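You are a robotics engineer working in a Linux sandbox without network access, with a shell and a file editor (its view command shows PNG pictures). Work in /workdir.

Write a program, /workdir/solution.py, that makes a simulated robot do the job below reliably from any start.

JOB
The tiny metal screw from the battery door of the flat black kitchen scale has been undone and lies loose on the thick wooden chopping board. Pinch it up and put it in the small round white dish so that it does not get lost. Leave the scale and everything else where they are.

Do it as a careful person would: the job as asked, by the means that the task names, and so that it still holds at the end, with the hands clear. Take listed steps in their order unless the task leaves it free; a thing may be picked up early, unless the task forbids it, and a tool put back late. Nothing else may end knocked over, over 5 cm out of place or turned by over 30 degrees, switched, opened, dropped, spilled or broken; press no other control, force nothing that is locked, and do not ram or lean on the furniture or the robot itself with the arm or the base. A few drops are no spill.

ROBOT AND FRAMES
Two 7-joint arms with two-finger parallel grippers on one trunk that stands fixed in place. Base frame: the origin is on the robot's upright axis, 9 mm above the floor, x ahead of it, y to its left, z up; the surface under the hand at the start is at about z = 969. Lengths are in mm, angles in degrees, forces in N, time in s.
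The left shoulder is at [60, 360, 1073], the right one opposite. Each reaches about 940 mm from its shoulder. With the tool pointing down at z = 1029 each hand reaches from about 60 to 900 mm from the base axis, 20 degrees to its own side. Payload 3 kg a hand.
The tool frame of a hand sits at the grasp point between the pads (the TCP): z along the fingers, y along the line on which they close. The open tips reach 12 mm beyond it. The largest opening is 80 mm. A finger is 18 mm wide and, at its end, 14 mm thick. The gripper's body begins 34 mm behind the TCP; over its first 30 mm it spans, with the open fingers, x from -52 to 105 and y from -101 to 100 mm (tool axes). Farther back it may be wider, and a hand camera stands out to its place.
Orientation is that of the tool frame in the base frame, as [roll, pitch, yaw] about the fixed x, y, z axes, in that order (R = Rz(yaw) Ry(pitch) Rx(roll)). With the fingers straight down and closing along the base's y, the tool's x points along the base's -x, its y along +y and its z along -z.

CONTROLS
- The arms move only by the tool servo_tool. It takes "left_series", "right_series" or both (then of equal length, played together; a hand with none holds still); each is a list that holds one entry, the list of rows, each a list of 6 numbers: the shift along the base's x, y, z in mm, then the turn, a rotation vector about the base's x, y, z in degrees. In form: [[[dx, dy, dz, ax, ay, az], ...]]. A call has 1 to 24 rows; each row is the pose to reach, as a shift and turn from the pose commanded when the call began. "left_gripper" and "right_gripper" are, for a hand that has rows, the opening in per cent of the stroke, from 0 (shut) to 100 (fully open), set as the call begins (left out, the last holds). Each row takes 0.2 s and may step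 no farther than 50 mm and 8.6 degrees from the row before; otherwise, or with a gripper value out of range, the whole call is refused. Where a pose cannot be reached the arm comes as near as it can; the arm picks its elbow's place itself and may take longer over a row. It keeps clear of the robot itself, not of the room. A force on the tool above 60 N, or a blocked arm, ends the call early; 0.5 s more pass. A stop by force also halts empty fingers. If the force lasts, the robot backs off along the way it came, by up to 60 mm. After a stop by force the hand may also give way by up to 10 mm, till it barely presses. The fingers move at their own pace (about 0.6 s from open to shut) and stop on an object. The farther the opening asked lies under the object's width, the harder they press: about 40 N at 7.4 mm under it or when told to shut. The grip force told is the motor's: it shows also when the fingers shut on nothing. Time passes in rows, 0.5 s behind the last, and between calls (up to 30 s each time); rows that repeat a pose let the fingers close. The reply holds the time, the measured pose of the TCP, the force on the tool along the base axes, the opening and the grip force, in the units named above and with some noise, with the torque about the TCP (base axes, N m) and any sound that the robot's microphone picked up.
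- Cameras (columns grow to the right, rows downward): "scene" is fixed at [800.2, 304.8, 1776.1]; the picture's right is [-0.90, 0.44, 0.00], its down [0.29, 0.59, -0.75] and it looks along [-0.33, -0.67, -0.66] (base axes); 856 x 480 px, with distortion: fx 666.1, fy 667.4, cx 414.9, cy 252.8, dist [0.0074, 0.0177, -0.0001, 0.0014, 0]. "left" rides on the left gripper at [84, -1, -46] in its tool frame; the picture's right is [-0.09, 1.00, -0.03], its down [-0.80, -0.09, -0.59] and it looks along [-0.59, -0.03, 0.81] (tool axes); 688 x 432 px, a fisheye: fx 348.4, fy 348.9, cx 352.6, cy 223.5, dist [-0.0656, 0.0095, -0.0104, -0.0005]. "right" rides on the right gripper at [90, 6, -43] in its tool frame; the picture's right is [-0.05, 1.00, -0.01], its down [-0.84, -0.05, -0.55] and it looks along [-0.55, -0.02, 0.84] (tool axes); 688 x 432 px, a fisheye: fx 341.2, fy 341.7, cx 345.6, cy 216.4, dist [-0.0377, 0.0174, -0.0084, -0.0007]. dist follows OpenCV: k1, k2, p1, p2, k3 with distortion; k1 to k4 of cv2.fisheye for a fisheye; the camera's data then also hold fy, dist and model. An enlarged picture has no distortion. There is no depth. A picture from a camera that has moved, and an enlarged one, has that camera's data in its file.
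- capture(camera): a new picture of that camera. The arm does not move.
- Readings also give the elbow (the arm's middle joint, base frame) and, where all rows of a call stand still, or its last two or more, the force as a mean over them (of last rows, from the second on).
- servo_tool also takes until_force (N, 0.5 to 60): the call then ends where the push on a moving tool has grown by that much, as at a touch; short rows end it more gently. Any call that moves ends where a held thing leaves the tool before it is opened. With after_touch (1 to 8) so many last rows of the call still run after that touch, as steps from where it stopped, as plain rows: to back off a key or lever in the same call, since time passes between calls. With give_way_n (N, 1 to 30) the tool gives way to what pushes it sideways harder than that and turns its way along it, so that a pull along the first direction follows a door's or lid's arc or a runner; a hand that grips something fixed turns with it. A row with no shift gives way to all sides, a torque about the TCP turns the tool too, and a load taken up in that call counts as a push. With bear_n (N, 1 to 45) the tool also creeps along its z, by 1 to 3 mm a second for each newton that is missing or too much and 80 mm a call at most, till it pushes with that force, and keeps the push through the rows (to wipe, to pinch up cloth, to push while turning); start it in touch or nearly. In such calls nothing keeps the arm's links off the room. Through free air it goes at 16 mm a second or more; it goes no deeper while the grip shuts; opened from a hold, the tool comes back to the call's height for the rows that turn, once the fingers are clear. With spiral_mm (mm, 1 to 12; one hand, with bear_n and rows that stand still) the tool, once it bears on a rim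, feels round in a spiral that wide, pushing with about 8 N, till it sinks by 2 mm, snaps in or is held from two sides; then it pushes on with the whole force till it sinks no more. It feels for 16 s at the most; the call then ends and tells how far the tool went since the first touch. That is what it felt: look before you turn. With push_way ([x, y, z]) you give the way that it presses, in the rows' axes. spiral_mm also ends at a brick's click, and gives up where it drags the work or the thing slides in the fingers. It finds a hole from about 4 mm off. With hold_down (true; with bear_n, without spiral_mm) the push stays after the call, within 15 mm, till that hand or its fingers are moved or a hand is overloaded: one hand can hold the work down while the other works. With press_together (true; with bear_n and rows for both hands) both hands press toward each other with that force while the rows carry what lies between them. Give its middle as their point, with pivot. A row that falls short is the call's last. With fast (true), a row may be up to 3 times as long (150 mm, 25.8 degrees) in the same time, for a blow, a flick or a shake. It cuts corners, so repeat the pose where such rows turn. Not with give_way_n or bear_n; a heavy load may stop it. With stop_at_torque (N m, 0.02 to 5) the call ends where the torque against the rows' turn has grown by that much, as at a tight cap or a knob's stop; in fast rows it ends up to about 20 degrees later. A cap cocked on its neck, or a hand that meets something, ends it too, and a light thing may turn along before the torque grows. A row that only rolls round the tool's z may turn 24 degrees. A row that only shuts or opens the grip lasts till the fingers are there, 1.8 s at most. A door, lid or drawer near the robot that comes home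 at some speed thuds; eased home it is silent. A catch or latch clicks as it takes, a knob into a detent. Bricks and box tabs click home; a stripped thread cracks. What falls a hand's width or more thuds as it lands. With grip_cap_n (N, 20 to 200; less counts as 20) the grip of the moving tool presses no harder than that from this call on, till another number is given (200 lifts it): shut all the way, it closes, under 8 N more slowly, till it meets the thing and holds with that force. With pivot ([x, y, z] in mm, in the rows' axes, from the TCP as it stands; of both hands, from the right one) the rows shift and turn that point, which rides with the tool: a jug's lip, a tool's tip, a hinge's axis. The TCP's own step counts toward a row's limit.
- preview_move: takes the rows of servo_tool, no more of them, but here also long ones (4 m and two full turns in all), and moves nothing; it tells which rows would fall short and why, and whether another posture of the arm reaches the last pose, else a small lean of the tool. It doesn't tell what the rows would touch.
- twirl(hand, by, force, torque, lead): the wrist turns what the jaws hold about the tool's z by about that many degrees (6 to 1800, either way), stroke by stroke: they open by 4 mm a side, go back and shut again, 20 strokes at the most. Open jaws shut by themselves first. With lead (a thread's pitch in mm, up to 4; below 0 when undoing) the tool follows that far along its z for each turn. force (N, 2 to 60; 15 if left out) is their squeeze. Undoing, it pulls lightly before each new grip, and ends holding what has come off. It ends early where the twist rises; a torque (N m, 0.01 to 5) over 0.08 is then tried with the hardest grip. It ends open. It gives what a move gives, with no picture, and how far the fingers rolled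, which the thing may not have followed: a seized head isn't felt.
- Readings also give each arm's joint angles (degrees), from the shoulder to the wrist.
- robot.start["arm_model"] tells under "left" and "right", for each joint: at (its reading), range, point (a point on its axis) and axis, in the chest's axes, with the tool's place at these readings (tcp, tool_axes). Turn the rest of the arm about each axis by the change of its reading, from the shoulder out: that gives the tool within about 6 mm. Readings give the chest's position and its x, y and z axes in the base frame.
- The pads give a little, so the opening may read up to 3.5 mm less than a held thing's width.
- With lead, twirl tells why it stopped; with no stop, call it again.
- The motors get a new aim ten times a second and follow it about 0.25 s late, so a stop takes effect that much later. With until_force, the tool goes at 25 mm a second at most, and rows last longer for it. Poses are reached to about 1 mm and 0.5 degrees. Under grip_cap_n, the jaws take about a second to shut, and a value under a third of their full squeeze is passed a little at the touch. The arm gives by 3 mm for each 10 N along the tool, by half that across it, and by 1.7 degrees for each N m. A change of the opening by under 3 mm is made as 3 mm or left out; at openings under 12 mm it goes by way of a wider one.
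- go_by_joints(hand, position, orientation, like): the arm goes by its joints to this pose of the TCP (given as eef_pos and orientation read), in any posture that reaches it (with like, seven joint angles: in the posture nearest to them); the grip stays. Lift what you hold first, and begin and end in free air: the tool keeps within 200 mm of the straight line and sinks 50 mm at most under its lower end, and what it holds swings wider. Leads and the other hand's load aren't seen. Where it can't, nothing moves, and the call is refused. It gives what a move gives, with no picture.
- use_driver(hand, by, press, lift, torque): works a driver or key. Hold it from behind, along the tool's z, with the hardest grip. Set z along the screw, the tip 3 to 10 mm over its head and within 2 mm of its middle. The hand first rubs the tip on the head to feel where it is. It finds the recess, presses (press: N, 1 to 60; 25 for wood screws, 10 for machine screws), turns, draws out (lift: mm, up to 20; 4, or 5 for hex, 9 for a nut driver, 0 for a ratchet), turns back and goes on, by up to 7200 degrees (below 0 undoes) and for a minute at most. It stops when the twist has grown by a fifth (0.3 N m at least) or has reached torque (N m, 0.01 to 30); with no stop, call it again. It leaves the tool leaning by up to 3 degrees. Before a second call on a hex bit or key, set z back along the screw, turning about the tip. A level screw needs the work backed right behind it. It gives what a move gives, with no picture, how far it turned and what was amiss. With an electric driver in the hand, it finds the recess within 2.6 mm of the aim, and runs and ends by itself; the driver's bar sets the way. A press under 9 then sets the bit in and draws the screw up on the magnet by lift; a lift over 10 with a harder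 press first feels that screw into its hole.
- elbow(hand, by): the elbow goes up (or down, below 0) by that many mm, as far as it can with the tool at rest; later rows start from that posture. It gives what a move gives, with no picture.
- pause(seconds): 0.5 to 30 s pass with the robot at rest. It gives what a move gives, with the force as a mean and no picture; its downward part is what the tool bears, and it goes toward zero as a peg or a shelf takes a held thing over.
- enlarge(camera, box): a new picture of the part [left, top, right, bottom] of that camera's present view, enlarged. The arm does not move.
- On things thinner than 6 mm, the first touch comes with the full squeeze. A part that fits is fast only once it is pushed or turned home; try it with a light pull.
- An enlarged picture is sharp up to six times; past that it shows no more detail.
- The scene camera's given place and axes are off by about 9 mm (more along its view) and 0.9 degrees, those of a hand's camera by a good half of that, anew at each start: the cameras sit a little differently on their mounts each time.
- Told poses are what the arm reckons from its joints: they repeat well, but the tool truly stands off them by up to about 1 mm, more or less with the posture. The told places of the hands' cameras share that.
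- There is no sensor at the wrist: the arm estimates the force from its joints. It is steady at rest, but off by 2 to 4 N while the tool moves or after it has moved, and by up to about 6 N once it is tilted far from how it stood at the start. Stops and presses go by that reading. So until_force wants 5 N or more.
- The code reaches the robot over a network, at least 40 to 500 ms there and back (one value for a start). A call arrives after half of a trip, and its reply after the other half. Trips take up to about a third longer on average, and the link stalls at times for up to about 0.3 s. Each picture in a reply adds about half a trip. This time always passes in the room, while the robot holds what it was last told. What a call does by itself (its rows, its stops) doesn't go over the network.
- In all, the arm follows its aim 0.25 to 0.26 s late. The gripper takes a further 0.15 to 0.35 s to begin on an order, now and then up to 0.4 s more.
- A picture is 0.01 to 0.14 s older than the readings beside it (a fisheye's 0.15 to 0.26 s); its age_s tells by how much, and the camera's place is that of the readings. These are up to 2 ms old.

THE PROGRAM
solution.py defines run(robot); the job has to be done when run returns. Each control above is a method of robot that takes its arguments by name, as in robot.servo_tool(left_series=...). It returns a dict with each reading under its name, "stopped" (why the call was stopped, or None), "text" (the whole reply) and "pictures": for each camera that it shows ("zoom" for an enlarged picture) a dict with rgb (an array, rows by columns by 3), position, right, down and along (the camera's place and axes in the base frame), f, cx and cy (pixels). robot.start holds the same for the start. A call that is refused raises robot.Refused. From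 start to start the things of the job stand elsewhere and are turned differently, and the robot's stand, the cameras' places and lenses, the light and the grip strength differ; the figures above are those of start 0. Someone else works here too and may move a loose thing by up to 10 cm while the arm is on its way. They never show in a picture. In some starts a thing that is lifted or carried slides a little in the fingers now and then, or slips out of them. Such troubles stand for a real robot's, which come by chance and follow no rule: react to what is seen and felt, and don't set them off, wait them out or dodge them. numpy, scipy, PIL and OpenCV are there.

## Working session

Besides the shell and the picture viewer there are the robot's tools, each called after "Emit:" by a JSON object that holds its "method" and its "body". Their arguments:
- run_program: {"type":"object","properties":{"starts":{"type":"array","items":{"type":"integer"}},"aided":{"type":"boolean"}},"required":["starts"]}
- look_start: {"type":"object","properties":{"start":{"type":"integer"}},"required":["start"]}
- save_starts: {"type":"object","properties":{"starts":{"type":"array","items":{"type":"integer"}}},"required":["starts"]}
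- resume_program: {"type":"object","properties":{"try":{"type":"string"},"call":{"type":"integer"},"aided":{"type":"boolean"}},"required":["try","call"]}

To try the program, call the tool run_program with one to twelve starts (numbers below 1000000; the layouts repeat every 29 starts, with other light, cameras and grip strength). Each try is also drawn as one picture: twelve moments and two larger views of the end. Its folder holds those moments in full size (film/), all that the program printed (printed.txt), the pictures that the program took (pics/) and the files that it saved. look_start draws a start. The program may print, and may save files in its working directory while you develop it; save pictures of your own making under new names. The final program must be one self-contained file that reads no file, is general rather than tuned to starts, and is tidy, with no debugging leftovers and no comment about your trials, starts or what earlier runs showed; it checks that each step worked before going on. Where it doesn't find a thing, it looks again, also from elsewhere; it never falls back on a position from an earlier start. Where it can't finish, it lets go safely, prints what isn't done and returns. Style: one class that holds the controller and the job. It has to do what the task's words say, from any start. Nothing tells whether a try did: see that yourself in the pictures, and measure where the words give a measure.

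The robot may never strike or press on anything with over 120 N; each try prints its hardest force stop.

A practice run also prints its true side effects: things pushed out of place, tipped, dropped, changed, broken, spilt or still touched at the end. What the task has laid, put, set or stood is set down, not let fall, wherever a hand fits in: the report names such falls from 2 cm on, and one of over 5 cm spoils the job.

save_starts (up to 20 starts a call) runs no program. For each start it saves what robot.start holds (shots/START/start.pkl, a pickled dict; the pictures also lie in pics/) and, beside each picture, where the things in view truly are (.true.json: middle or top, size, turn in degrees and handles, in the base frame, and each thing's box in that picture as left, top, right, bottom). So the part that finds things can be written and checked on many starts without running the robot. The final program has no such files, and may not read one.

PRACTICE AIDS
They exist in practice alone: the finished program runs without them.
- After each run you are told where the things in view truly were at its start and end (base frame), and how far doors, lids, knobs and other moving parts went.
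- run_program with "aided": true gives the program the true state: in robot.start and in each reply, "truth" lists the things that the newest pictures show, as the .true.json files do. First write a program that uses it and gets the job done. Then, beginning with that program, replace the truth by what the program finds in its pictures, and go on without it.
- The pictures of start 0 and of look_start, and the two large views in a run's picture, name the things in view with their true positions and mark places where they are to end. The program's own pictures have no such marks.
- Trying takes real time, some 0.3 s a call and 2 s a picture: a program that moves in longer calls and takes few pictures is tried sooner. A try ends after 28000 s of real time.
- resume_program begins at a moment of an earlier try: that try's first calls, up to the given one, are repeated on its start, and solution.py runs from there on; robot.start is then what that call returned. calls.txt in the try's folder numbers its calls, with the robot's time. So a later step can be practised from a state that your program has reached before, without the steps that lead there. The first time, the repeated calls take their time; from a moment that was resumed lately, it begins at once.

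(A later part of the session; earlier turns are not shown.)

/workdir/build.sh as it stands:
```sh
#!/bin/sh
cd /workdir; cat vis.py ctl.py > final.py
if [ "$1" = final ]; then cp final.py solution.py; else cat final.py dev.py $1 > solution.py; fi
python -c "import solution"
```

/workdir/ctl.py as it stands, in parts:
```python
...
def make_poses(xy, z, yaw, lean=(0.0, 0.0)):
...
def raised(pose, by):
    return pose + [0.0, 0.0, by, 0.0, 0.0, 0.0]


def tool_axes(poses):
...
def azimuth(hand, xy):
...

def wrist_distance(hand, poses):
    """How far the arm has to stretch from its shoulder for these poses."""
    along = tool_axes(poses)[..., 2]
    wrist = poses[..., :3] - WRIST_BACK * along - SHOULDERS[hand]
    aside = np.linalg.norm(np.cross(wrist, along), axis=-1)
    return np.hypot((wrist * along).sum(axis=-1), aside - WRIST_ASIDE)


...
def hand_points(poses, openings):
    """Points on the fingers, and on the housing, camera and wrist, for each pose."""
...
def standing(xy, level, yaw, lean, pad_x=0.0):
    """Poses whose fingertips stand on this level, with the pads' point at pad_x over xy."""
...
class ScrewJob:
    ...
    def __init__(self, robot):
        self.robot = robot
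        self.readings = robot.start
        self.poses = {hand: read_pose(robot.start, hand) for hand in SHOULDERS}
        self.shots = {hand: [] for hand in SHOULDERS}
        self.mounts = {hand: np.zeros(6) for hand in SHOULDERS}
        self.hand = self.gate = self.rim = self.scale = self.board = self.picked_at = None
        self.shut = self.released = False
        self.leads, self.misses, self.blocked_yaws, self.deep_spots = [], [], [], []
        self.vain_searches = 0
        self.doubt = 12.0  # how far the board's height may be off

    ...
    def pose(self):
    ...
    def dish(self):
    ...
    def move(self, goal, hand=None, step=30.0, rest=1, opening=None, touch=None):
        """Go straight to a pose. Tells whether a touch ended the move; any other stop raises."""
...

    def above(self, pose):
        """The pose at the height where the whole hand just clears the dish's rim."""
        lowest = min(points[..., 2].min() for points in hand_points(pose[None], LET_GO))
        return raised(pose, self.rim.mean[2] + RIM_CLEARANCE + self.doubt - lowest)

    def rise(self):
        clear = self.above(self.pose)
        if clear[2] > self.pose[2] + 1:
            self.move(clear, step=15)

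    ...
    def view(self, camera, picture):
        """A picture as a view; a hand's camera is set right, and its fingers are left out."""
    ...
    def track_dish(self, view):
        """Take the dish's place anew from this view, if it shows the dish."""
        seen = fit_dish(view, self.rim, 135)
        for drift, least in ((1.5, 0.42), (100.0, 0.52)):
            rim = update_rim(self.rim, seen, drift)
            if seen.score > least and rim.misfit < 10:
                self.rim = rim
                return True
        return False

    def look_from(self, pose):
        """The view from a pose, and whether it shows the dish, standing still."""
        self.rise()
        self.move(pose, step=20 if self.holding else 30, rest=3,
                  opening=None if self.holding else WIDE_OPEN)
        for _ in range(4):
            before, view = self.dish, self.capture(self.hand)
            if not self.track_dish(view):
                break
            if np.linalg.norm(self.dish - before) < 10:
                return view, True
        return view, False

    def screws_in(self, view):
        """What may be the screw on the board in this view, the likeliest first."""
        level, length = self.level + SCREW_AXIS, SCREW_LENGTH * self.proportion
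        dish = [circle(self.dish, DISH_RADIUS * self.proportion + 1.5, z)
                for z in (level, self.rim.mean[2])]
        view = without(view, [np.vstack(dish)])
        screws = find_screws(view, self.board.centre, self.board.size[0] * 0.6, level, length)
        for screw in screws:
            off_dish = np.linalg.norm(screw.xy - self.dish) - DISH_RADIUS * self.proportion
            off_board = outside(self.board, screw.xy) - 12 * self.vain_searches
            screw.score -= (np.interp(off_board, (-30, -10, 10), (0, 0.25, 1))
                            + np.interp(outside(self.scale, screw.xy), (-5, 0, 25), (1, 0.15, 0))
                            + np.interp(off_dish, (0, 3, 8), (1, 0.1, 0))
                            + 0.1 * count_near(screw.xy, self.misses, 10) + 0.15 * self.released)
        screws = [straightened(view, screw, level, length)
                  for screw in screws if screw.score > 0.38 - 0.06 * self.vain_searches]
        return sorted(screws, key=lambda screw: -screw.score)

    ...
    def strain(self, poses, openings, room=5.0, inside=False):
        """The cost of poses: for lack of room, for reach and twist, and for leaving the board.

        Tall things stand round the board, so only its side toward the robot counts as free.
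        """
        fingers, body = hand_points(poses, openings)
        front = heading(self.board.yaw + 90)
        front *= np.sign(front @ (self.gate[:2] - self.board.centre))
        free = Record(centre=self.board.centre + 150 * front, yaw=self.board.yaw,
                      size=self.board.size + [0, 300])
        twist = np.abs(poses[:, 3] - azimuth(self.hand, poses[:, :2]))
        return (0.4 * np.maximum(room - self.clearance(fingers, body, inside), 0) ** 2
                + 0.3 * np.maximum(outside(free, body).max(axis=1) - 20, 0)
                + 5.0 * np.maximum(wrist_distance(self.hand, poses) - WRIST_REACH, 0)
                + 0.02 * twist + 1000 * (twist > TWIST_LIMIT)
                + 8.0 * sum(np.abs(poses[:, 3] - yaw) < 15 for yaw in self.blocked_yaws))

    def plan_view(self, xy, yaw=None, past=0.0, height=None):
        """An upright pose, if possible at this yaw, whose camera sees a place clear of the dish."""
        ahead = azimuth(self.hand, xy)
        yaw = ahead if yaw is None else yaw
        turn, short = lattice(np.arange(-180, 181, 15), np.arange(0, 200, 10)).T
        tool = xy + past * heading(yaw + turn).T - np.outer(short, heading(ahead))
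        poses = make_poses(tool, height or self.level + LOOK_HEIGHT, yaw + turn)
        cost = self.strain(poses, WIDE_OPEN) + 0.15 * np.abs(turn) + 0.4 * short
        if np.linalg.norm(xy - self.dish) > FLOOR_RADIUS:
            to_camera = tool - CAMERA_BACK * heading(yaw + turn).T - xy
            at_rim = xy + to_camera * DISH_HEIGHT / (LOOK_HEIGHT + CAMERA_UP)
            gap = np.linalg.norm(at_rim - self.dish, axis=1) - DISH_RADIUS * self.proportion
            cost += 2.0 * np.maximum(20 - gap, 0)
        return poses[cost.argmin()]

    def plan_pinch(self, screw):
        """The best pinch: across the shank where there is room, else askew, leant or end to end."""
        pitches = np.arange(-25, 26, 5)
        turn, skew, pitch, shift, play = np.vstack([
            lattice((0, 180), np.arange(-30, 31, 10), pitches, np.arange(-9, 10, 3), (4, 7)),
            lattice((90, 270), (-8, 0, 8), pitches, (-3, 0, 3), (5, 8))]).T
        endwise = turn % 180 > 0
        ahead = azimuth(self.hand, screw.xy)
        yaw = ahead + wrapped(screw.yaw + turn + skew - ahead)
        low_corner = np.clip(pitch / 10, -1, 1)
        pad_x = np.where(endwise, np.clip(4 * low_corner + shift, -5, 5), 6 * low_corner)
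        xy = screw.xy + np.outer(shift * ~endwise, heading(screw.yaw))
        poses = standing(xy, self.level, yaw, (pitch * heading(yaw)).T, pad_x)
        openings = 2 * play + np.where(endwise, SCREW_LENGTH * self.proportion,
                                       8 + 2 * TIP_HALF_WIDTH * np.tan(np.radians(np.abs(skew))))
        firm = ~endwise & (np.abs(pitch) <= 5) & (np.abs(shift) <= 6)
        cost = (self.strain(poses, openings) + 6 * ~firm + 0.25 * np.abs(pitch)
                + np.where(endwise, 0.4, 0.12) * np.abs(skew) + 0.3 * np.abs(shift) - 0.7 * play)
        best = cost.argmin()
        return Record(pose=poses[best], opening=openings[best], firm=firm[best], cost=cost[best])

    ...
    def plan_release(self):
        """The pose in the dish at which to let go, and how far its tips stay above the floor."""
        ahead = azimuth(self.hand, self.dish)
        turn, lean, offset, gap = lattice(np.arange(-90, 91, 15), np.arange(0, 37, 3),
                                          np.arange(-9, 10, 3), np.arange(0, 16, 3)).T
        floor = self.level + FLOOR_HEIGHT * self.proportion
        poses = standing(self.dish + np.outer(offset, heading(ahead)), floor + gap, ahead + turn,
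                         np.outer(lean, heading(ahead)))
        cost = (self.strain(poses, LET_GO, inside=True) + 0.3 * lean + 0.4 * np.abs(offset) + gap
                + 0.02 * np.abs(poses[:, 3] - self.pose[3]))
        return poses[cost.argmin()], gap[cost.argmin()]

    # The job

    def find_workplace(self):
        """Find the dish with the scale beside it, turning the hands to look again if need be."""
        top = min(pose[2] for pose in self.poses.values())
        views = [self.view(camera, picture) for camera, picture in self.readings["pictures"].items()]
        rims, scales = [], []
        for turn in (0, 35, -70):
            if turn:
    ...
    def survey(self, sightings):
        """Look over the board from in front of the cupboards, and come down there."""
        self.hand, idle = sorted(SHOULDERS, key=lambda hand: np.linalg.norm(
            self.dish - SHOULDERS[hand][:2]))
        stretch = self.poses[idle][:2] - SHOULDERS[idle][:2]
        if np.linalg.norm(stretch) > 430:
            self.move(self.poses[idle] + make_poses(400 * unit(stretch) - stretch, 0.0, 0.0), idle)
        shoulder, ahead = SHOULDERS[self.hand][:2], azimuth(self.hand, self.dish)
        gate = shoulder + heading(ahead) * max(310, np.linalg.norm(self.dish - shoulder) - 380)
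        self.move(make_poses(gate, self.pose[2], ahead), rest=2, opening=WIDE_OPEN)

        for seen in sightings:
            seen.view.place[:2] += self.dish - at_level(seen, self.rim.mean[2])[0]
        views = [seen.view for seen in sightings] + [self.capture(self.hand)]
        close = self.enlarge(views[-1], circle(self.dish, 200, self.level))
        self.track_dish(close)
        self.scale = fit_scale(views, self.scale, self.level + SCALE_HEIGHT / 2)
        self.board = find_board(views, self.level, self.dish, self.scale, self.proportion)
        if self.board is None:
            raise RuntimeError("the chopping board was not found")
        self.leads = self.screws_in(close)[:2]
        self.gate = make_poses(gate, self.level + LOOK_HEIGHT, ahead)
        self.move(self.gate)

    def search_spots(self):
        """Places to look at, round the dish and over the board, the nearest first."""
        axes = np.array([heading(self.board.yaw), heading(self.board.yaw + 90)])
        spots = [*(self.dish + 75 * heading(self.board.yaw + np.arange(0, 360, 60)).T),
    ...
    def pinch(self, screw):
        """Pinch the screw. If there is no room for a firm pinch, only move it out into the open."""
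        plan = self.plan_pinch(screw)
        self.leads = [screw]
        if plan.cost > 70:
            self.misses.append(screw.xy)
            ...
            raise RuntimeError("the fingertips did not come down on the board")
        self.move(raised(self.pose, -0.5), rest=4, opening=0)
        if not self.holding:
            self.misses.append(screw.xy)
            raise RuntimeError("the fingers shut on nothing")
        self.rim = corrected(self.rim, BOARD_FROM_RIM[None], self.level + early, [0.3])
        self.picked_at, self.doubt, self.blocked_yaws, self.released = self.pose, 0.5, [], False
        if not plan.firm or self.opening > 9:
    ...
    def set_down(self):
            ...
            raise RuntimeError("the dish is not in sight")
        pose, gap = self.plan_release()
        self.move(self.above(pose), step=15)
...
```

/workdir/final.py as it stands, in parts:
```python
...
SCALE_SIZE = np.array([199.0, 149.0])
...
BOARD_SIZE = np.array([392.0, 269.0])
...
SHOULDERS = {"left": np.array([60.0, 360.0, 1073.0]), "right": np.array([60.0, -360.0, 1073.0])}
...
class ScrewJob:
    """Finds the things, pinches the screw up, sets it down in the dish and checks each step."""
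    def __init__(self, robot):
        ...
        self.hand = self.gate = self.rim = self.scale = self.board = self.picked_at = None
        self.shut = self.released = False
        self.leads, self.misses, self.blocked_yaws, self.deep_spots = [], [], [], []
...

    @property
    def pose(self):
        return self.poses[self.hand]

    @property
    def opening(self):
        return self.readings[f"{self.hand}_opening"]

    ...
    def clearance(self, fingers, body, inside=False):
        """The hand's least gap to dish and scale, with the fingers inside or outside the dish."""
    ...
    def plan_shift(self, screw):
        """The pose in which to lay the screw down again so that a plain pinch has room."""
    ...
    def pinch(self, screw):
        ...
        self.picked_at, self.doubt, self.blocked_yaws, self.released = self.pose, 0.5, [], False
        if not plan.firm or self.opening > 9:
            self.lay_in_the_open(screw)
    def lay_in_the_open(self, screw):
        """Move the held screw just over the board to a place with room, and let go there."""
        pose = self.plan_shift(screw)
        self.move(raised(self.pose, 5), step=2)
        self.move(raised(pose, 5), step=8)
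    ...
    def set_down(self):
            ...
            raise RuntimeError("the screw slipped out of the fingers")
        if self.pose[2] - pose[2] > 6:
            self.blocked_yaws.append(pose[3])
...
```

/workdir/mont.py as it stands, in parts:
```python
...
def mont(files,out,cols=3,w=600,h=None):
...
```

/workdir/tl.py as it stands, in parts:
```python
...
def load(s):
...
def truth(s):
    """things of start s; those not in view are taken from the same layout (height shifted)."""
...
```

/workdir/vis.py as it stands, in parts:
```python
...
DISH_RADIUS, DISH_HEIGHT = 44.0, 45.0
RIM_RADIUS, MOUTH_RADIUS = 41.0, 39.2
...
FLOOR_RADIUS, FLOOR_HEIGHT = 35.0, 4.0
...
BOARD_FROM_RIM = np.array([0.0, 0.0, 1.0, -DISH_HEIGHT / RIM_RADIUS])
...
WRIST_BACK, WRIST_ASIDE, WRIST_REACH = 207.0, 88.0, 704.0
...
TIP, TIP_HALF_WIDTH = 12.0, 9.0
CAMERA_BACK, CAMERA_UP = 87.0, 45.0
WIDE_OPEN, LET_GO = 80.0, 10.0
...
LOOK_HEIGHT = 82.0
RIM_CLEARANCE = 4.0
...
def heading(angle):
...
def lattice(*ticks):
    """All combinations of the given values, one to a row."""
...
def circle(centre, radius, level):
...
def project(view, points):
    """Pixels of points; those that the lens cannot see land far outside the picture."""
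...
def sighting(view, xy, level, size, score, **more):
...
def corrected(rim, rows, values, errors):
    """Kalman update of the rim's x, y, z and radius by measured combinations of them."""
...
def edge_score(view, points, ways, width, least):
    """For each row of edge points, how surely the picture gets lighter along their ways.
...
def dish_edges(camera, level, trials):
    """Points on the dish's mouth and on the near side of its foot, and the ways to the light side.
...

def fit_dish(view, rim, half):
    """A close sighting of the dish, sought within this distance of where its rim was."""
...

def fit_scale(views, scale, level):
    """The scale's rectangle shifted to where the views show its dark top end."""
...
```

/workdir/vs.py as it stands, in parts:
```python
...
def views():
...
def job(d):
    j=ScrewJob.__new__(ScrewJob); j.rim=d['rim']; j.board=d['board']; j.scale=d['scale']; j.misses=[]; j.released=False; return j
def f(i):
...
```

View /workdir/runs/012_start8/film.png

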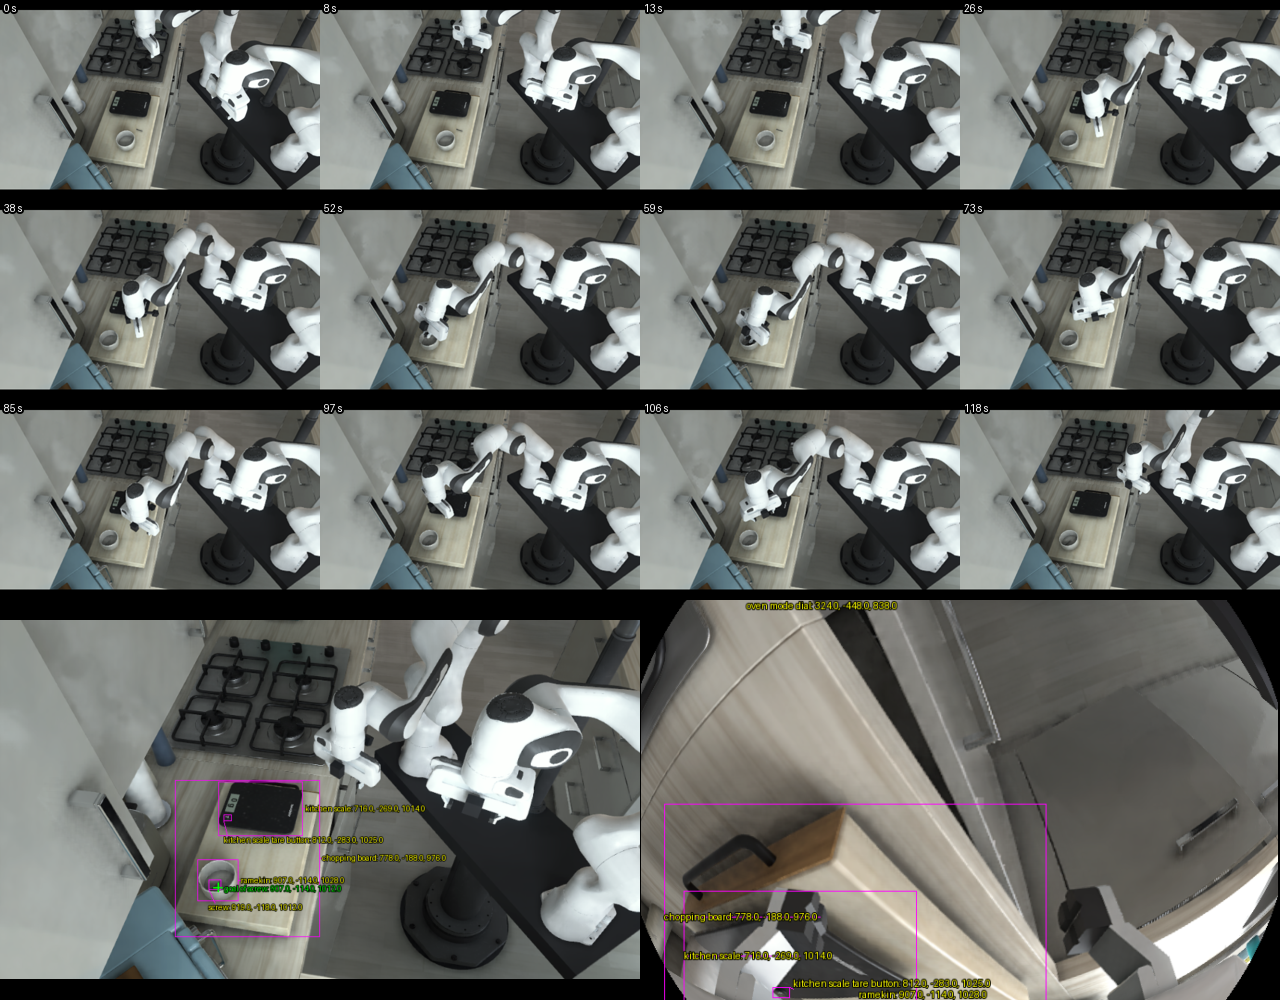

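```bash
cd /workdir && export OMP_NUM_THREADS=1 OPENBLAS_NUM_THREADS=1 && python replay.py runs/012_* && cat > sv.py <<'E'
"""sv.py run:index ... draws the views with the believed dish and the screw candidates."""
import sys,pickle; from final import *; from mont import mont; from vs import job
ims=[]
for a in sys.argv[1:]:
    r,i=a.split(':'); d=pickle.load(open(f'runs/{r}/views.pkl','rb'))[int(i)]; v=d['view']; m=d['rim'].mean
    im=(v.rgb[...,::-1]*(0.6+0.4*v.clear[...,None])).astype(np.uint8).copy(); j=job(d)
    for q in project(v,dish_edges(v.place,m[2],np.array([[*m[:2],m[3]/41]]))[0][0]): cv2.circle(im,tuple(q.round().astype(int).tolist()),2,(0,255,0) if d['found'] else (0,0,255),-1)
    for c in j.screws_in(v):
        q=project(v,[[*(c.xy+a*16*heading(c.yaw)+b*6*heading(c.yaw+90)),j.level+2.5] for a,b in((1,1),(1,-1),(-1,-1),(-1,1))]).round().astype(np.int32)
        cv2.polylines(im,[q],True,(255,0,255)); cv2.putText(im,f'{c.score:.2f}',tuple(q.max(0).tolist()),0,.6,(255,0,255),2)
    cv2.putText(im,a,(5,20),0,.7,(0,255,255),2); ims.append(im)
mont(ims,'v/a.png',min(3,len(ims)),520)
E
sed -i 's/j.released=False; return j/j.released=False; j.vain_searches=0; return j/' vs.py; python sv.py 012_start5:1 012_start8:1 012_start8:2 012_start8:4 012_start8:6 012_start7:1
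```

```text
(no output)
```

View /workdir/v/a.png

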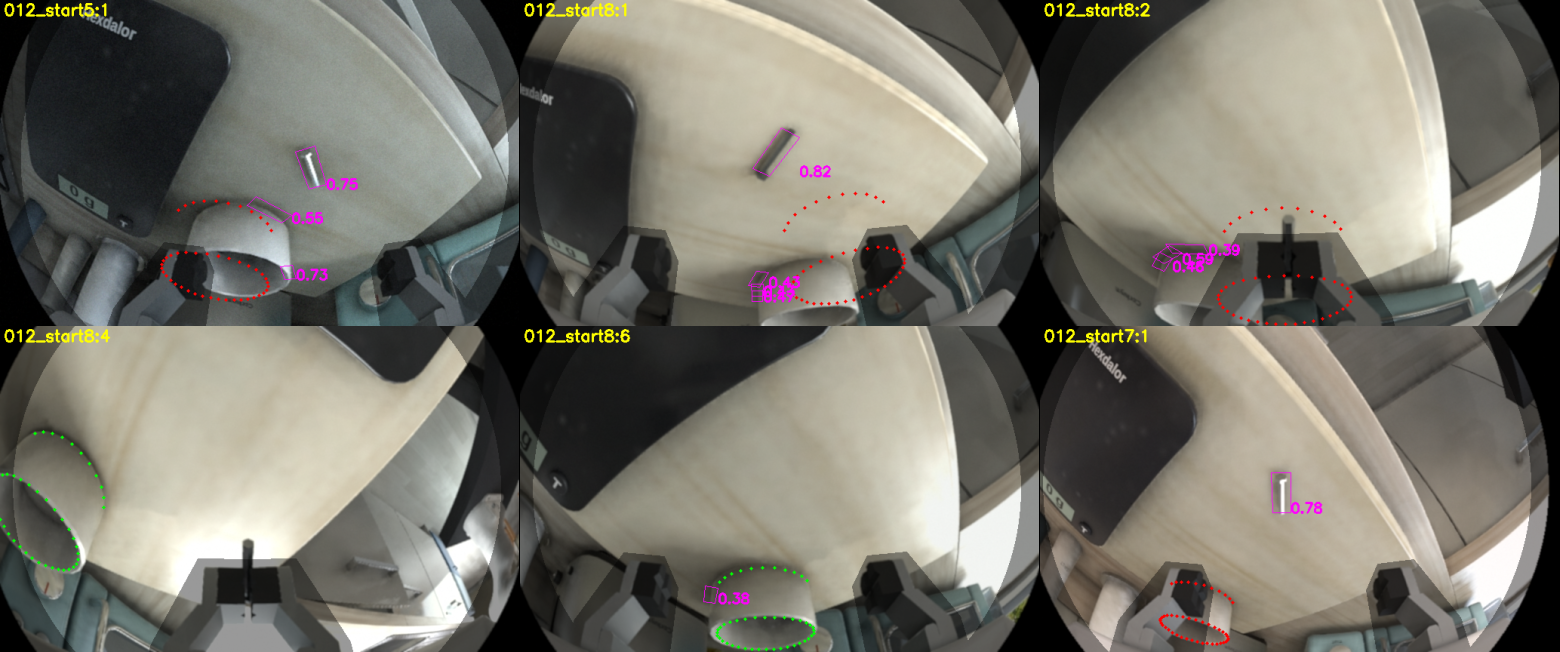

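```bash
cd /workdir && cat > ed.py <<'E'
class F:
    def __init__(s,n): s.n=n; s.t=open(n).read()
    def rep(s,a,b):
        assert s.t.count(a)==1,(s.t.count(a),a); s.t=s.t.replace(a,b)
    def cut(s,a,b,new):
        i=s.t.index(a); j=s.t.index(b,i); s.t=s.t[:i]+new+s.t[j:]
    def save(s): open(s.n,'w').write(s.t)
v=F('/workdir/vis.py'); c=F('/workdir/ctl.py'); d=F('/workdir/dev.py')
def save(): v.save(); c.save(); d.save()
E
python - <<'E'
from ed import *
v.cut('def fit_dish','def fit_scale','''def fit_dish(view, rim):
    """A close sighting of the dish, sought as far round its last place as it may have been moved."""
    best = np.r_[rim.mean[:2], rim.mean[3] / RIM_RADIUS]
    sizes = 1 + int(60 * np.sqrt(rim.spread[2, 2]) / (view.place[2] - rim.mean[2]))
    for pitch, count, growth, steps, width in ((3.0, 45, 0.05, min(sizes, 5), 2.0),
                                               (1.0, 5, 0.015, 4, 1.4), (0.3, 4, 0.004, 3, 0.9)):
        ticks = pitch * np.arange(-count, count + 1)
        trials = best + lattice(ticks, ticks, growth * np.arange(-steps, steps + 1))
        scores = np.hstack([edge_score(view, *dish_edges(view.place, rim.mean[2], part), width, 30)
                            for part in np.array_split(trials, len(trials) // 9000 + 1)])
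        best = trials[scores.argmax()]
    return sighting(view, best[:2], rim.mean[2], best[2] * RIM_RADIUS, scores.max())


''')
v.rep('CAMERA_BACK, CAMERA_UP = 87.0, 45.0','CAMERA = np.array([87.0, 0.0, -45.0])')
c.rep('fit_dish(view, self.rim, 135)','fit_dish(view, self.rim)')
c.rep('''    return pose + [0.0, 0.0, by, 0.0, 0.0, 0.0]''','''    return pose + make_poses((0.0, 0.0), by, 0.0)''')
c.rep('self.doubt = 12.0','self.doubt = 14.0')
c.cut('    def above(','    def rise(','''    def above(self, poses):
        """Poses at the height where the whole hand just clears the dish's rim."""
        lowest = np.hstack([*hand_points(np.atleast_2d(poses), LET_GO)])[..., 2].min(axis=1)
        return raised(poses, self.rim.mean[2] + RIM_CLEARANCE + self.doubt - lowest.squeeze())

''')
c.cut('    def plan_view','    def plan_pinch','''    def plan_view(self, xy, yaw=None, past=0.0, height=LOOK_HEIGHT):
        """A pose over a place, if possible at this yaw, whose camera sees it clear of the dish."""
        ahead = azimuth(self.hand, xy)
        yaw = ahead if yaw is None else yaw
        turn, short, lean = lattice(np.arange(-180, 181, 15), np.arange(0, 160, 10),
                                    np.arange(0, 31, 6)).T
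        tool = xy + past * heading(yaw + turn).T - np.outer(short, heading(ahead))
        poses = make_poses(tool, self.level + height, yaw + turn, np.outer(lean, heading(ahead)))
        poses = np.maximum(poses, self.above(poses))
        sight = poses[:, :3] + tool_axes(poses) @ CAMERA - [*xy, self.level]
        slant = np.linalg.norm(sight[:, :2], axis=1) / np.maximum(sight[:, 2] - DISH_HEIGHT, 1)
        cost = (self.strain(poses, WIDE_OPEN) + 0.15 * np.abs(turn) + 0.3 * (short + lean)
                + 30 * np.maximum(slant - 1.1, 0))
        if np.linalg.norm(xy - self.dish) > FLOOR_RADIUS:
            at_rim = xy + sight[:, :2] * DISH_HEIGHT / sight[:, 2:]
            gap = np.linalg.norm(at_rim - self.dish, axis=1) - DISH_RADIUS * self.proportion
            cost += 2.0 * np.maximum(20 - gap, 0)
        return poses[cost.argmin()]

''')
c.cut('        turn, lean, offset, gap = lattice','    # The job','''        turn, lean, offset, gap = lattice(np.arange(-135, 136, 15), np.arange(0, 55, 3),
                                          np.arange(-15, 10, 3), np.arange(0, 34, 3)).T
        floor = self.level + FLOOR_HEIGHT * self.proportion
        poses = standing(self.dish + np.outer(offset, heading(ahead)), floor + gap, ahead + turn,
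                         np.outer(lean, heading(ahead)))
        cost = 0.3 * lean + 0.4 * np.abs(offset) + gap + 0.02 * np.abs(poses[:, 3] - self.pose[3])
        likely = np.argsort(cost + 5 * overreach(self.hand, poses))[:8000]
        cost = cost[likely] + self.strain(poses[likely], LET_GO, inside=True)
        if cost.min() > 120:
            raise RuntimeError("the dish is out of reach")
        return poses[likely[cost.argmin()]], gap[likely[cost.argmin()]]

''')
c.rep('''def wrist_distance(hand, poses):
    """How far the arm has to stretch from its shoulder for these poses."""''','''def overreach(hand, poses):
    """By how much the arm is too short for these poses."""''')
c.rep('''    return np.hypot((wrist * along).sum(axis=-1), aside - WRIST_ASIDE)''','''    return np.maximum(np.hypot((wrist * along).sum(axis=-1), aside - WRIST_ASIDE) - WRIST_REACH, 0)''')
c.rep('''5.0 * np.maximum(wrist_distance(self.hand, poses) - WRIST_REACH, 0)
                + ''','''5.0 * overreach(self.hand, poses) + ''')
c.rep('''        self.move(self.gate)

''','''        self.move(self.gate)
        self.look_at_dish(ahead)
        self.leads = self.screws_in(close)[:2]

''')
c.rep('''        self.leads = self.screws_in(close)[:2]
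        self.gate =''','''        self.gate =''')
c.rep('''    def screws_in''','''    def look_at_dish(self, yaw):
        """Find the dish from close above where it last stood, from other sides if need be."""
        height = 0.0 if self.holding else LOOK_HEIGHT
        for turn, past in ((0, 0), (60, 0), (-60, 0), (0, -110), (120, 0), (-120, 0), (0, 70)):
            if self.look_from(self.plan_view(self.dish, yaw + turn, past, height))[1]:
                return True
            height = LOOK_HEIGHT
        return False

    def screws_in''')
c.cut('        self.rise()\n        for turn, past, height','        pose, gap = self.plan_release()','''        if not self.look_at_dish(azimuth(self.hand, self.dish)):
            raise RuntimeError("the dish is not in sight")
''')
c.rep('''        self.move(raised(self.pose, -0.5), rest=4, opening=0)
''','''        if abs(early) > 4 and self.doubt > 5:
            self.rim = corrected(self.rim, BOARD_FROM_RIM[None], self.level + early, [1.0])
            self.doubt = 5.0
            return
        self.move(raised(self.pose, -0.5), rest=4, opening=0)
''')
save()
E
./build.sh; grep -n "close" ctl.py
```

```text
223:        """Find the dish from close above where it last stood, from other sides if need be."""
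389:        close = self.enlarge(views[-1], circle(self.dish, 200, self.level))
390:        self.track_dish(close)
398:        self.leads = self.screws_in(close)[:2]
409:        """The screw as seen from close above it; None if it is not on the board."""
```

```bash
cd /workdir && python - <<'E'
from ed import *
c.rep('''        self.look_at_dish(ahead)
        self.leads = self.screws_in(close)[:2]
''','''        self.look_at_dish()
''')
c.rep('''        self.gate = make_poses(gate, self.level''','''        self.leads = self.screws_in(close)[:2]
        self.gate = make_poses(gate, self.level''')
c.rep('def look_at_dish(self, yaw):','def look_at_dish(self):')
c.rep('''        height = 0.0 if self.holding else LOOK_HEIGHT
''','''        yaw, height = azimuth(self.hand, self.dish), 0.0 if self.holding else LOOK_HEIGHT
''')
c.rep('self.look_at_dish(azimuth(self.hand, self.dish))','self.look_at_dish()')
c.cut('        if abs(early) > 4 and self.doubt > 5:','        self.move(raised(self.pose, -0.5)','''        self.rim.spread[2, 2] += early ** 2
        self.rim = corrected(self.rim, BOARD_FROM_RIM[None], self.level + early, [0.3])
        if abs(early) > 4:
            raise RuntimeError("the board is not at the height for which the screw was sighted")
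''')
c.rep('''        self.rim = corrected(self.rim, BOARD_FROM_RIM[None], self.level + early, [0.3])
        self.picked_at''','''        self.picked_at''')
save()
E
cat > x_reach.py <<'E'

WRIST_REACH = 610.0
E
./build.sh x_reach.py
```

```text
(no output)
```

Emit:
{"method": "run_program", "body": {"starts": [5,37,41], "aided": true}}

```text
start 5: the program ran to its end; ended at 133 s after 57 calls; force stops 0; side effects: none; picture: runs/013_start5/film.png
truly, at the start (base frame, mm): screw middle [776.0, -179.0, 1034.0], turned 96.0 degrees; ramekin middle [839.0, -255.0, 1054.0], turned 20.0 degrees; kitchen scale middle [692.0, -327.0, 1040.0], turned 42.0 degrees
truly, at the end (base frame, mm): screw middle [704.0, -181.0, 1034.0], turned 88.0 degrees; ramekin middle [918.0, -230.0, 1054.0], turned 20.0 degrees; kitchen scale middle [692.0, -327.0, 1040.0], turned 42.0 degrees; oven mode dial middle [264.0, -461.0, 861.0], turned to 0.0 degrees (shut 0.0, open 270.0); kitchen scale tare button middle [787.0, -355.0, 1051.0], slid to -0.0 (shut 0.0, open 2.0); chopping board middle [765.0, -254.0, 1001.0], turned -138.0 degrees
truly, parts that move: oven mode dial turns from 0 (shut) to 270 (open) degrees: 0 at the start, 0 to 0 on the way, 0 at the end; kitchen scale tare button slides from 0 (shut) to 2 (open) mm: -0 at the start, -0 to -0 on the way, -0 at the end; microwave start button slides from 0 (shut) to 2 (open) mm: -0 at the start, -0 to -0 on the way, -0 at the end; microwave time dial turns from 0 (shut) to 240 (open) degrees: 0 at the start, 0 to 0 on the way, 0 at the end; microwave stop button slides from 0 (shut) to 2 (open) mm: -0 at the start, -0 to -0 on the way, -0 at the end; toaster cancel button slides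 from 0 (shut) to 2 (open) mm: -0 at the start, -0 to -0 on the way, -0 at the end; toaster lever slides from 0 (shut) to 81 (open) mm: -0 at the start, -0 to -0 on the way, -0 at the end; toaster browning dial turns from 0 (shut) to 250 (open) degrees: 100 at the start, 100 to 100 on the way, 100 at the end
Trying again: the dish is out of reach
Trying again: the dish is out of reach
Trying again: the dish is out of reach
Trying again: the dish is out of reach
Trying again: the dish is out of reach
Trying again: the dish is out of reach
Trying again: the dish is out of reach
Trying again: the dish is out of reach
Trying again: the dish is out of reach
Trying again: the dish is out of reach
Trying again: the dish is out of reach
Not done: the screw is not in the dish.

start 37: the program ran to its end; ended at 336 s after 154 calls; force stops 0; side effects: none; picture: runs/013_start37/film.png
truly, at the start (base frame, mm): screw middle [750.0, -99.0, 1008.0], turned -139.0 degrees; ramekin middle [839.0, -68.0, 1028.0], turned 120.0 degrees; kitchen scale middle [716.0, -268.0, 1014.0], turned 50.0 degrees
truly, at the end (base frame, mm): screw middle [754.0, -85.0, 1008.0], turned -85.0 degrees; ramekin middle [839.0, -68.0, 1028.0], turned 120.0 degrees; kitchen scale middle [716.0, -268.0, 1014.0], turned 50.0 degrees; chopping board middle [778.0, -188.0, 976.0], turned -130.0 degrees; kitchen scale tare button middle [812.0, -283.0, 1025.0], slid to -0.0 (shut 0.0, open 2.0); oven mode dial middle [324.0, -448.0, 838.0], turned to 0.0 degrees (shut 0.0, open 270.0)
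truly, parts that move: kitchen scale tare button slides from 0 (shut) to 2 (open) mm: -0 at the start, -0 to -0 on the way, -0 at the end; oven mode dial turns from 0 (shut) to 270 (open) degrees: 0 at the start, 0 to 0 on the way, 0 at the end; microwave start button slides from 0 (shut) to 2 (open) mm: -0 at the start, -0 to -0 on the way, -0 at the end; microwave time dial turns from 0 (shut) to 240 (open) degrees: 0 at the start, 0 to 0 on the way, 0 at the end; microwave stop button slides from 0 (shut) to 2 (open) mm: -0 at the start, -0 to -0 on the way, -0 at the end; toaster lever slides from 0 (shut) to 79 (open) mm: -0 at the start, -0 to -0 on the way, -0 at the end; microwave door turns from 0 (shut) to 100 (open) degrees: 0 at the start, 0 to 0 on the way, 0 at the end; toaster browning dial turns from 0 (shut) to 250 (open) degrees: 100 at the start, 100 to 100 on the way, 100 at the end
Not done: the screw is not in the dish.

start 41: the program ran to its end; ended at 62 s after 25 calls; force stops 0; side effects: none; picture: runs/013_start41/film.png
truly, at the start (base frame, mm): screw middle [682.0, -227.0, 1051.0], turned 114.0 degrees; ramekin middle [812.0, -173.0, 1072.0], turned -71.0 degrees; kitchen scale middle [608.0, -399.0, 1057.0], turned 48.0 degrees; kitchen scale tare button middle [706.0, -418.0, 1068.0], slid to -0.0 (shut 0.0, open 2.0); chopping board middle [674.0, -319.0, 1018.0], turned -132.0 degrees
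truly, at the end (base frame, mm): screw middle [822.0, -169.0, 1055.0], turned 105.0 degrees; ramekin middle [812.0, -173.0, 1072.0], turned -71.0 degrees; kitchen scale middle [608.0, -399.0, 1057.0], turned 48.0 degrees; chopping board middle [674.0, -319.0, 1018.0], turned -132.0 degrees; kitchen scale tare button middle [706.0, -418.0, 1068.0], slid to -0.0 (shut 0.0, open 2.0); oven mode dial middle [225.0, -473.0, 877.0], turned to -0.0 degrees (shut 0.0, open 270.0)
truly, parts that move: kitchen scale tare button slides from 0 (shut) to 2 (open) mm: -0 at the start, -0 to -0 on the way, -0 at the end; oven mode dial turns from 0 (shut) to 270 (open) degrees: -0 at the start, -0 to -0 on the way, -0 at the end; microwave start button slides from 0 (shut) to 2 (open) mm: -0 at the start, -0 to -0 on the way, -0 at the end; microwave time dial turns from 0 (shut) to 240 (open) degrees: 0 at the start, 0 to 0 on the way, 0 at the end; microwave stop button slides from 0 (shut) to 2 (open) mm: -0 at the start, -0 to -0 on the way, -0 at the end; toaster lever slides from 0 (shut) to 82 (open) mm: -0 at the start, -0 to -0 on the way, -0 at the end; toaster browning dial turns from 0 (shut) to 250 (open) degrees: 100 at the start, 100 to 100 on the way, 100 at the end; microwave door turns from 0 (shut) to 100 (open) degrees: 0 at the start, 0 to 0 on the way, 0 at the end
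The screw lies in the dish.
```

```bash
cd /workdir && python sm.py runs/013_*
```

```text
013_start37 dz 2,2 d.76/6 s.79/8 d.76/2 d.69/1 s.59/3 P(y-20 ln20 open32 WEAK cost11 rel30 clear11.2)>1.66 o1.9 SHIFT[-11.3, -4.1, 40.0] edge -55>1.19 o2.1 d.69/2 s.7/2 P(y16 ln15 open22 WEAK cost5 rel0 clear6.3)>0.07 o2.1 SHIFT[0.0, 0.0, 0.0] edge -60>0.5 o2.1 d.69/2 s.73/1 P(y16 ln15 open22 WEAK cost5 rel0 clear6.4)>-0.1 o2.3 SHIFT[0.0, 0.0, 0.0] edge -59>0.69 o2.3 d.68/2 s.73/2 P(y14 ln15 open22 WEAK cost5 rel0 clear8.8)>0.11 o2.3 SHIFT[0.0, 0.0, 0.0] edge -58>0.30 o2.3 d.69/2 s.74/2 P(y12 ln15 open22 WEAK cost6 rel0 clear12.0)>-0.1 o2.3 SHIFT[0.0, 0.0, 0.0] edge -59>0.79 o2.3 d.70/3 s.72/2 P(y12 ln15 open22 WEAK cost5 rel-0 clear11.9)>0.02 o2.3 SHIFT[0.0, 0.0, 0.0] edge -59>0.5 o2.3 d.69/2 s.74/1 P(y10 ln15 open22 WEAK cost6 rel0 clear14.8)>0.01 o2.3 SHIFT[0.0, 0.0, 0.0] edge -59>0.89 o2.3 d.69/3 s.75/2 P(y7 ln20 open22 WEAK cost6 rel0 clear11.2)>0.07 o2.1 SHIFT[0.0, 0.0, 0.0] edge -58>0.0 o2.1 d.68/3 s.73/2 P(y6 ln20 open22 WEAK cost6 rel0 clear11.2)>0.06 o2.1 SHIFT[0.0, 0.0, 0.0] edge -58>0.5 o2.1 d.66/3 s.72/2 P(y5 ln20 open22 WEAK cost6 rel0 clear11.2)>-0.1 o2.1 SHIFT[0.0, 0.0, 0.0] edge -60>1.0 o2.1 d.69/3 s.73/2 P(y5 ln20 open22 WEAK cost6 rel-0 clear11.2)>-0.0 o2.1 SHIFT[0.0, 0.0, 0.0] edge -58>1.5 o2.1 d.70/2 s.75/2 P(y5 ln20 open22 WEAK cost6 rel0 clear11.2)>-0.0 o2.3 SHIFT[0.0, 0.0, 0.0] edge -58>1.39 o2.3
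013_start41 dz 5,2 d.70/4 s.78/6 d.71/1 d.52/1 s.77/1 P(y23 ln0 open22 cost-5 rel0 clear22.4)>2.15 o2.6 d.69/1 R(y14 ln30 gap12.0 clear3.8) d.66/0 <in dish True>
013_start5 dz 16,17 d.79/25 s.74/23 d.76/5 d.72/2 d.55/1 s.77/2 P(y-5 ln20 open25 WEAK cost8 rel-10 clear9.5)>1.90 o2.5 SHIFT[-72.0, 0.0, 0.0] edge -53>0.70 o2.5 d.56/2 s.81/4 P(y-2 ln0 open22 cost-5 rel-0 clear6.6)>0.27 o2.5 d.68/1 <!! plan_release: the dish is out of reach at [817.4, -244.8,> d.67/1 <!! plan_release: the dish is out of reach at [818.0, -244.5,> d.68/1 <!! plan_release: the dish is out of reach at [818.0, -244.6,> d.65/1 <!! plan_release: the dish is out of reach at [818.2, -244.7,> d.66/1 <!! plan_release: the dish is out of reach at [818.1, -244.7,> d.66/1 <!! plan_release: the dish is out of reach at [818.1, -244.4,> d.65/1 <!! plan_release: the dish is out of reach at [818.0, -244.5,> d.66/1 <!! plan_release: the dish is out of reach at [818.0, -244.5,> d.67/1 <!! plan_release: the dish is out of reach at [818.0, -244.6,> d.66/1 <!! plan_release: the dish is out of reach at [818.0, -244.5,> d.67/1 <!! plan_release: the dish is out of reach at [818.0, -244.3,> P(y-2 ln0 open22 cost-5 rel-0 clear6.6)>0.60 o2.5
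```

```bash
cd /workdir && python - <<'E'
from ed import *
c.rep('self.shut = self.released = False','self.shut = self.shifted = self.released = False')
c.rep('if not plan.firm or self.opening > 9:','if self.opening > 9 or not (plan.firm or self.shifted):')
c.rep('''        pose = self.plan_shift(screw)
''','''        pose, self.shifted = self.plan_shift(screw), True
''')
c.rep('''    @property
    def dish(self):''','''    @property
    def overhang(self):
        """How far a screw that was pinched with a lean may stick out past the fingertips."""
        return 0.5 * np.linalg.norm(self.picked_at[4:]) if self.holding else 0.0

    @property
    def dish(self):''')
c.rep('''        return raised(poses, self.rim.mean[2] + RIM_CLEARANCE + self.doubt - lowest.squeeze())''','''        clear = self.rim.mean[2] + RIM_CLEARANCE + self.doubt + self.overhang
        return raised(poses, clear - lowest.squeeze())''')
c.rep('if self.pose[2] - pose[2] > 6:','if self.pose[2] - pose[2] > 6 + self.overhang:')
save()
E
./build.sh; export OMP_NUM_THREADS=1 OPENBLAS_NUM_THREADS=1; cat > t6.py <<'E'
from final import *; import time
j=ScrewJob.__new__(ScrewJob); j.hand='right'; j.blocked_yaws=[]; j.shut=False; j.doubt=.5
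for lv,p in ((900,.92),(1005,1.04),(1048,1.08)):
  for dist in (800,850,880,900,920,940):
    xy=np.array([60.+dist,-360]); j.rim=Record(mean=np.r_[xy,lv+45*p,41*p]); j.scale=Record(centre=xy+[-100,-220],yaw=0,size=SCALE_SIZE)
    j.board=Record(centre=xy+[-90,-110],yaw=90,size=BOARD_SIZE*p); j.gate=make_poses([450,-360],lv+82,0); j.poses={'right':make_poses(xy,lv+82,0)}
    t=time.time()
    try: P,g=j.plan_release(); print(lv,dist,(P-np.r_[xy,lv,0,0,0]).round(),g,j.clearance(*hand_points(P[None],10.),True).round(1),overreach('right',P).round(1),(j.plan_view(xy,0,0,0)-np.r_[xy,lv,0,0,0]).round(),round(time.time()-t,1))
    except RuntimeError as e: print(lv,dist,e)
E
python t6.py; python - <<'E'
from tl import *; from final import *
o=[]
for s in range(29):
    th=truth(s); D=np.array(th['ramekin']['centre']); o.append((round(min(np.linalg.norm(D[:2]-v[:2]) for v in SHOULDERS.values())),round(D[2]-22),s))
print(sorted(o)[::-1][:12])
E
```

```text
900 800 [-1.  0. 16.  0.  3.  0.] 0.0 [3.3] 0.0 [ 0.  0. 59.  0.  6.  0.] 1.6
900 850 [ 5.  0. 21.  0. 21.  0.] 3.0 [3.] 0.0 [-20.   0.  66. 120.  24.   0.] 1.9
900 880 [-8.  0. 18.  0. 27.  0.] 0.0 [-0.4] 0.0 [-20.   0.  66. 120.  24.   0.] 1.1
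900 900 [-7.  0. 23. 45. 36.  0.] 0.0 [-1.2] 0.0 [-20.   0.  67. 120.  30.   0.] 1.1
900 920 [-14.   0.  32.  45.  42.   0.] 9.0 [-1.5] 0.0 [-40.   0.  67. 120.  30.   0.] 0.9
900 940 [-22.   0.  57.  45.  54.   0.] 33.0 [2.1] 0.0 [-60.   0.  67. 120.  30.   0.] 1.1
1005 800 [-4.  0. 17.  0.  6.  0.] 0.0 [4.1] 0.0 [ -20.    0.   65. -120.    6.    0.] 1.1
1005 850 [-1.  0. 25.  0. 21.  0.] 6.0 [2.9] 0.0 [-20.   0.  69. 105.  18.   0.] 1.0
1005 880 [-1.  0. 31.  0. 33.  0.] 12.0 [3.5] 0.0 [-20.   0.  73. 105.  30.   0.] 1.1
1005 900 [-10.   0.  37.   0.  36.   0.] 18.0 [2.2] 0.0 [-30.   0.  73. 105.  30.   0.] 1.0
1005 920 [-20.   0.  27. -45.  39.   0.] 3.0 [-1.9] 0.7 [ -50.    0.   72. -120.   30.    0.] 1.0
1005 940 [-21.   0.  56. -30.  51.   0.] 33.0 [0.6] 0.2 [ -70.    0.   72. -120.   30.    0.] 1.1
1048 800 [-2.  0. 21.  0.  9.  0.] 3.0 [5.2] 0.0 [ -20.    0.   69. -105.   12.    0.] 1.0
1048 850 [-2.  0. 28.  0. 24.  0.] 9.0 [3.4] 0.0 [ -20.    0.   73. -105.   24.    0.] 1.0
1048 880 [-4.  0. 34.  0. 33.  0.] 15.0 [3.3] 0.0 [ -30.    0.   75. -105.   30.    0.] 1.0
1048 900 [-8.  0. 40.  0. 39.  0.] 21.0 [3.] 0.2 [ -50.    0.   74. -120.   30.    0.] 1.1
1048 920 [-23.   0.  49.   0.  42.   0.] 30.0 [3.8] 0.0 [ -70.    0.   74. -120.   30.    0.] 1.0
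1048 940 [-25.   0.  58.  45.  54.   0.] 33.0 [0.4] 0.0 [ -80.    0.   74. -120.   30.    0.] 1.0
[(832, 1006, 8), (814, 924, 1), (786, 1032, 5), (775, 1050, 12), (765, 1006, 25), (752, 1030, 0), (751, 983, 17), (736, 920, 27), (734, 1022, 24), (734, 895, 2), (714, 905, 6), (708, 900, 28)]
```

```bash
cd /workdir && python - <<'E'
from ed import *
c.rep('30 * np.maximum(slant - 1.1, 0))','20 * np.maximum(slant - slant[0] - 0.1, 0))')
c.rep('''        return (0.4 * np.maximum(room - self.clearance(fingers, body, inside), 0) ** 2
''','''        gap = self.clearance(fingers, body, inside)
        return (0.4 * np.maximum(room - gap, 0) ** 2 + 8 * np.maximum(1.5 - gap, 0)
''')
save()
E
./build.sh; export OMP_NUM_THREADS=1 OPENBLAS_NUM_THREADS=1; python t6.py; sed -n '/def strain/,/def plan_view/p' ctl.py
```

```text
900 800 [-1.  0. 16.  0.  3.  0.] 0.0 [3.3] 0.0 [ 0.  0. 59.  0.  6.  0.] 1.4
900 850 [ 5.  0. 21.  0. 21.  0.] 3.0 [3.] 0.0 [-20.   0.  65.  90.  24.   0.] 1.2
900 880 [-5.  0. 27.  0. 27.  0.] 9.0 [1.6] 0.0 [-20.   0.  65.  90.  24.   0.] 1.3
900 900 [-7.  0. 37.  0. 36.  0.] 18.0 [4.6] 0.0 [-20.   0.  67.  90.  30.   0.] 1.3
900 920 [-8.  0. 50. 30. 45.  0.] 27.0 [3.9] 0.0 [-40.   0.  68. 105.  30.   0.] 1.2
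900 940 [-22.   0.  57.  45.  54.   0.] 33.0 [2.1] 0.0 [-60.   0.  68. 105.  30.   0.] 1.1
1005 800 [-4.  0. 17.  0.  6.  0.] 0.0 [4.1] 0.0 [ 0.  0. 65.  0. 12.  0.] 1.0
1005 850 [-1.  0. 25.  0. 21.  0.] 6.0 [2.9] 0.0 [-20.   0.  69. -90.  18.   0.] 1.3
1005 880 [-1.  0. 31.  0. 33.  0.] 12.0 [3.5] 0.0 [-30.   0.  70. -90.  24.   0.] 1.1
1005 900 [-10.   0.  37.   0.  36.   0.] 18.0 [2.2] 0.0 [-30.   0.  72. -90.  30.   0.] 1.6
1005 920 [-17.   0.  46.   0.  42.   0.] 27.0 [2.3] 0.0 [-50.   0.  73. 105.  30.   0.] 1.1
1005 940 [-21.   0.  56. -30.  51.   0.] 33.0 [0.6] 0.2 [-70.   0.  73. 105.  30.   0.] 1.1
1048 800 [-2.  0. 21.  0.  9.  0.] 3.0 [5.2] 0.0 [-10.   0.  67.   0.  12.   0.] 1.1
1048 850 [-2.  0. 28.  0. 24.  0.] 9.0 [3.4] 0.0 [-20.   0.  72. -90.  24.   0.] 1.1
1048 880 [-4.  0. 34.  0. 33.  0.] 15.0 [3.3] 0.0 [-30.   0.  74. -90.  30.   0.] 1.1
1048 900 [-8.  0. 40.  0. 39.  0.] 21.0 [3.] 0.2 [ -50.    0.   75. -105.   30.    0.] 1.1
1048 920 [-23.   0.  49.   0.  42.   0.] 30.0 [3.8] 0.0 [ -70.    0.   75. -105.   30.    0.] 1.1
1048 940 [-25.   0.  58.  45.  54.   0.] 33.0 [0.4] 0.0 [ -90.    0.   74. -120.   30.    0.] 1.9
    def strain(self, poses, openings, room=5.0, inside=False):
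        """The cost of poses: for lack of room, for reach and twist, and for leaving the board.

        Tall things stand round the board, so only its side toward the robot counts as free.
        """
        fingers, body = hand_points(poses, openings)
        front = heading(self.board.yaw + 90)
        front *= np.sign(front @ (self.gate[:2] - self.board.centre))
        free = Record(centre=self.board.centre + 150 * front, yaw=self.board.yaw,
                      size=self.board.size + [0, 300])
        twist = np.abs(poses[:, 3] - azimuth(self.hand, poses[:, :2]))
        gap = self.clearance(fingers, body, inside)
        return (0.4 * np.maximum(room - gap, 0) ** 2 + 8 * np.maximum(1.5 - gap, 0)
                + 0.3 * np.maximum(outside(free, body).max(axis=1) - 20, 0)
                + 5.0 * overreach(self.hand, poses) + 0.02 * twist + 1000 * (twist > TWIST_LIMIT)
                + 8.0 * sum(np.abs(poses[:, 3] - yaw) < 15 for yaw in self.blocked_yaws))

    def plan_view(self, xy, yaw=None, past=0.0, height=LOOK_HEIGHT):
```

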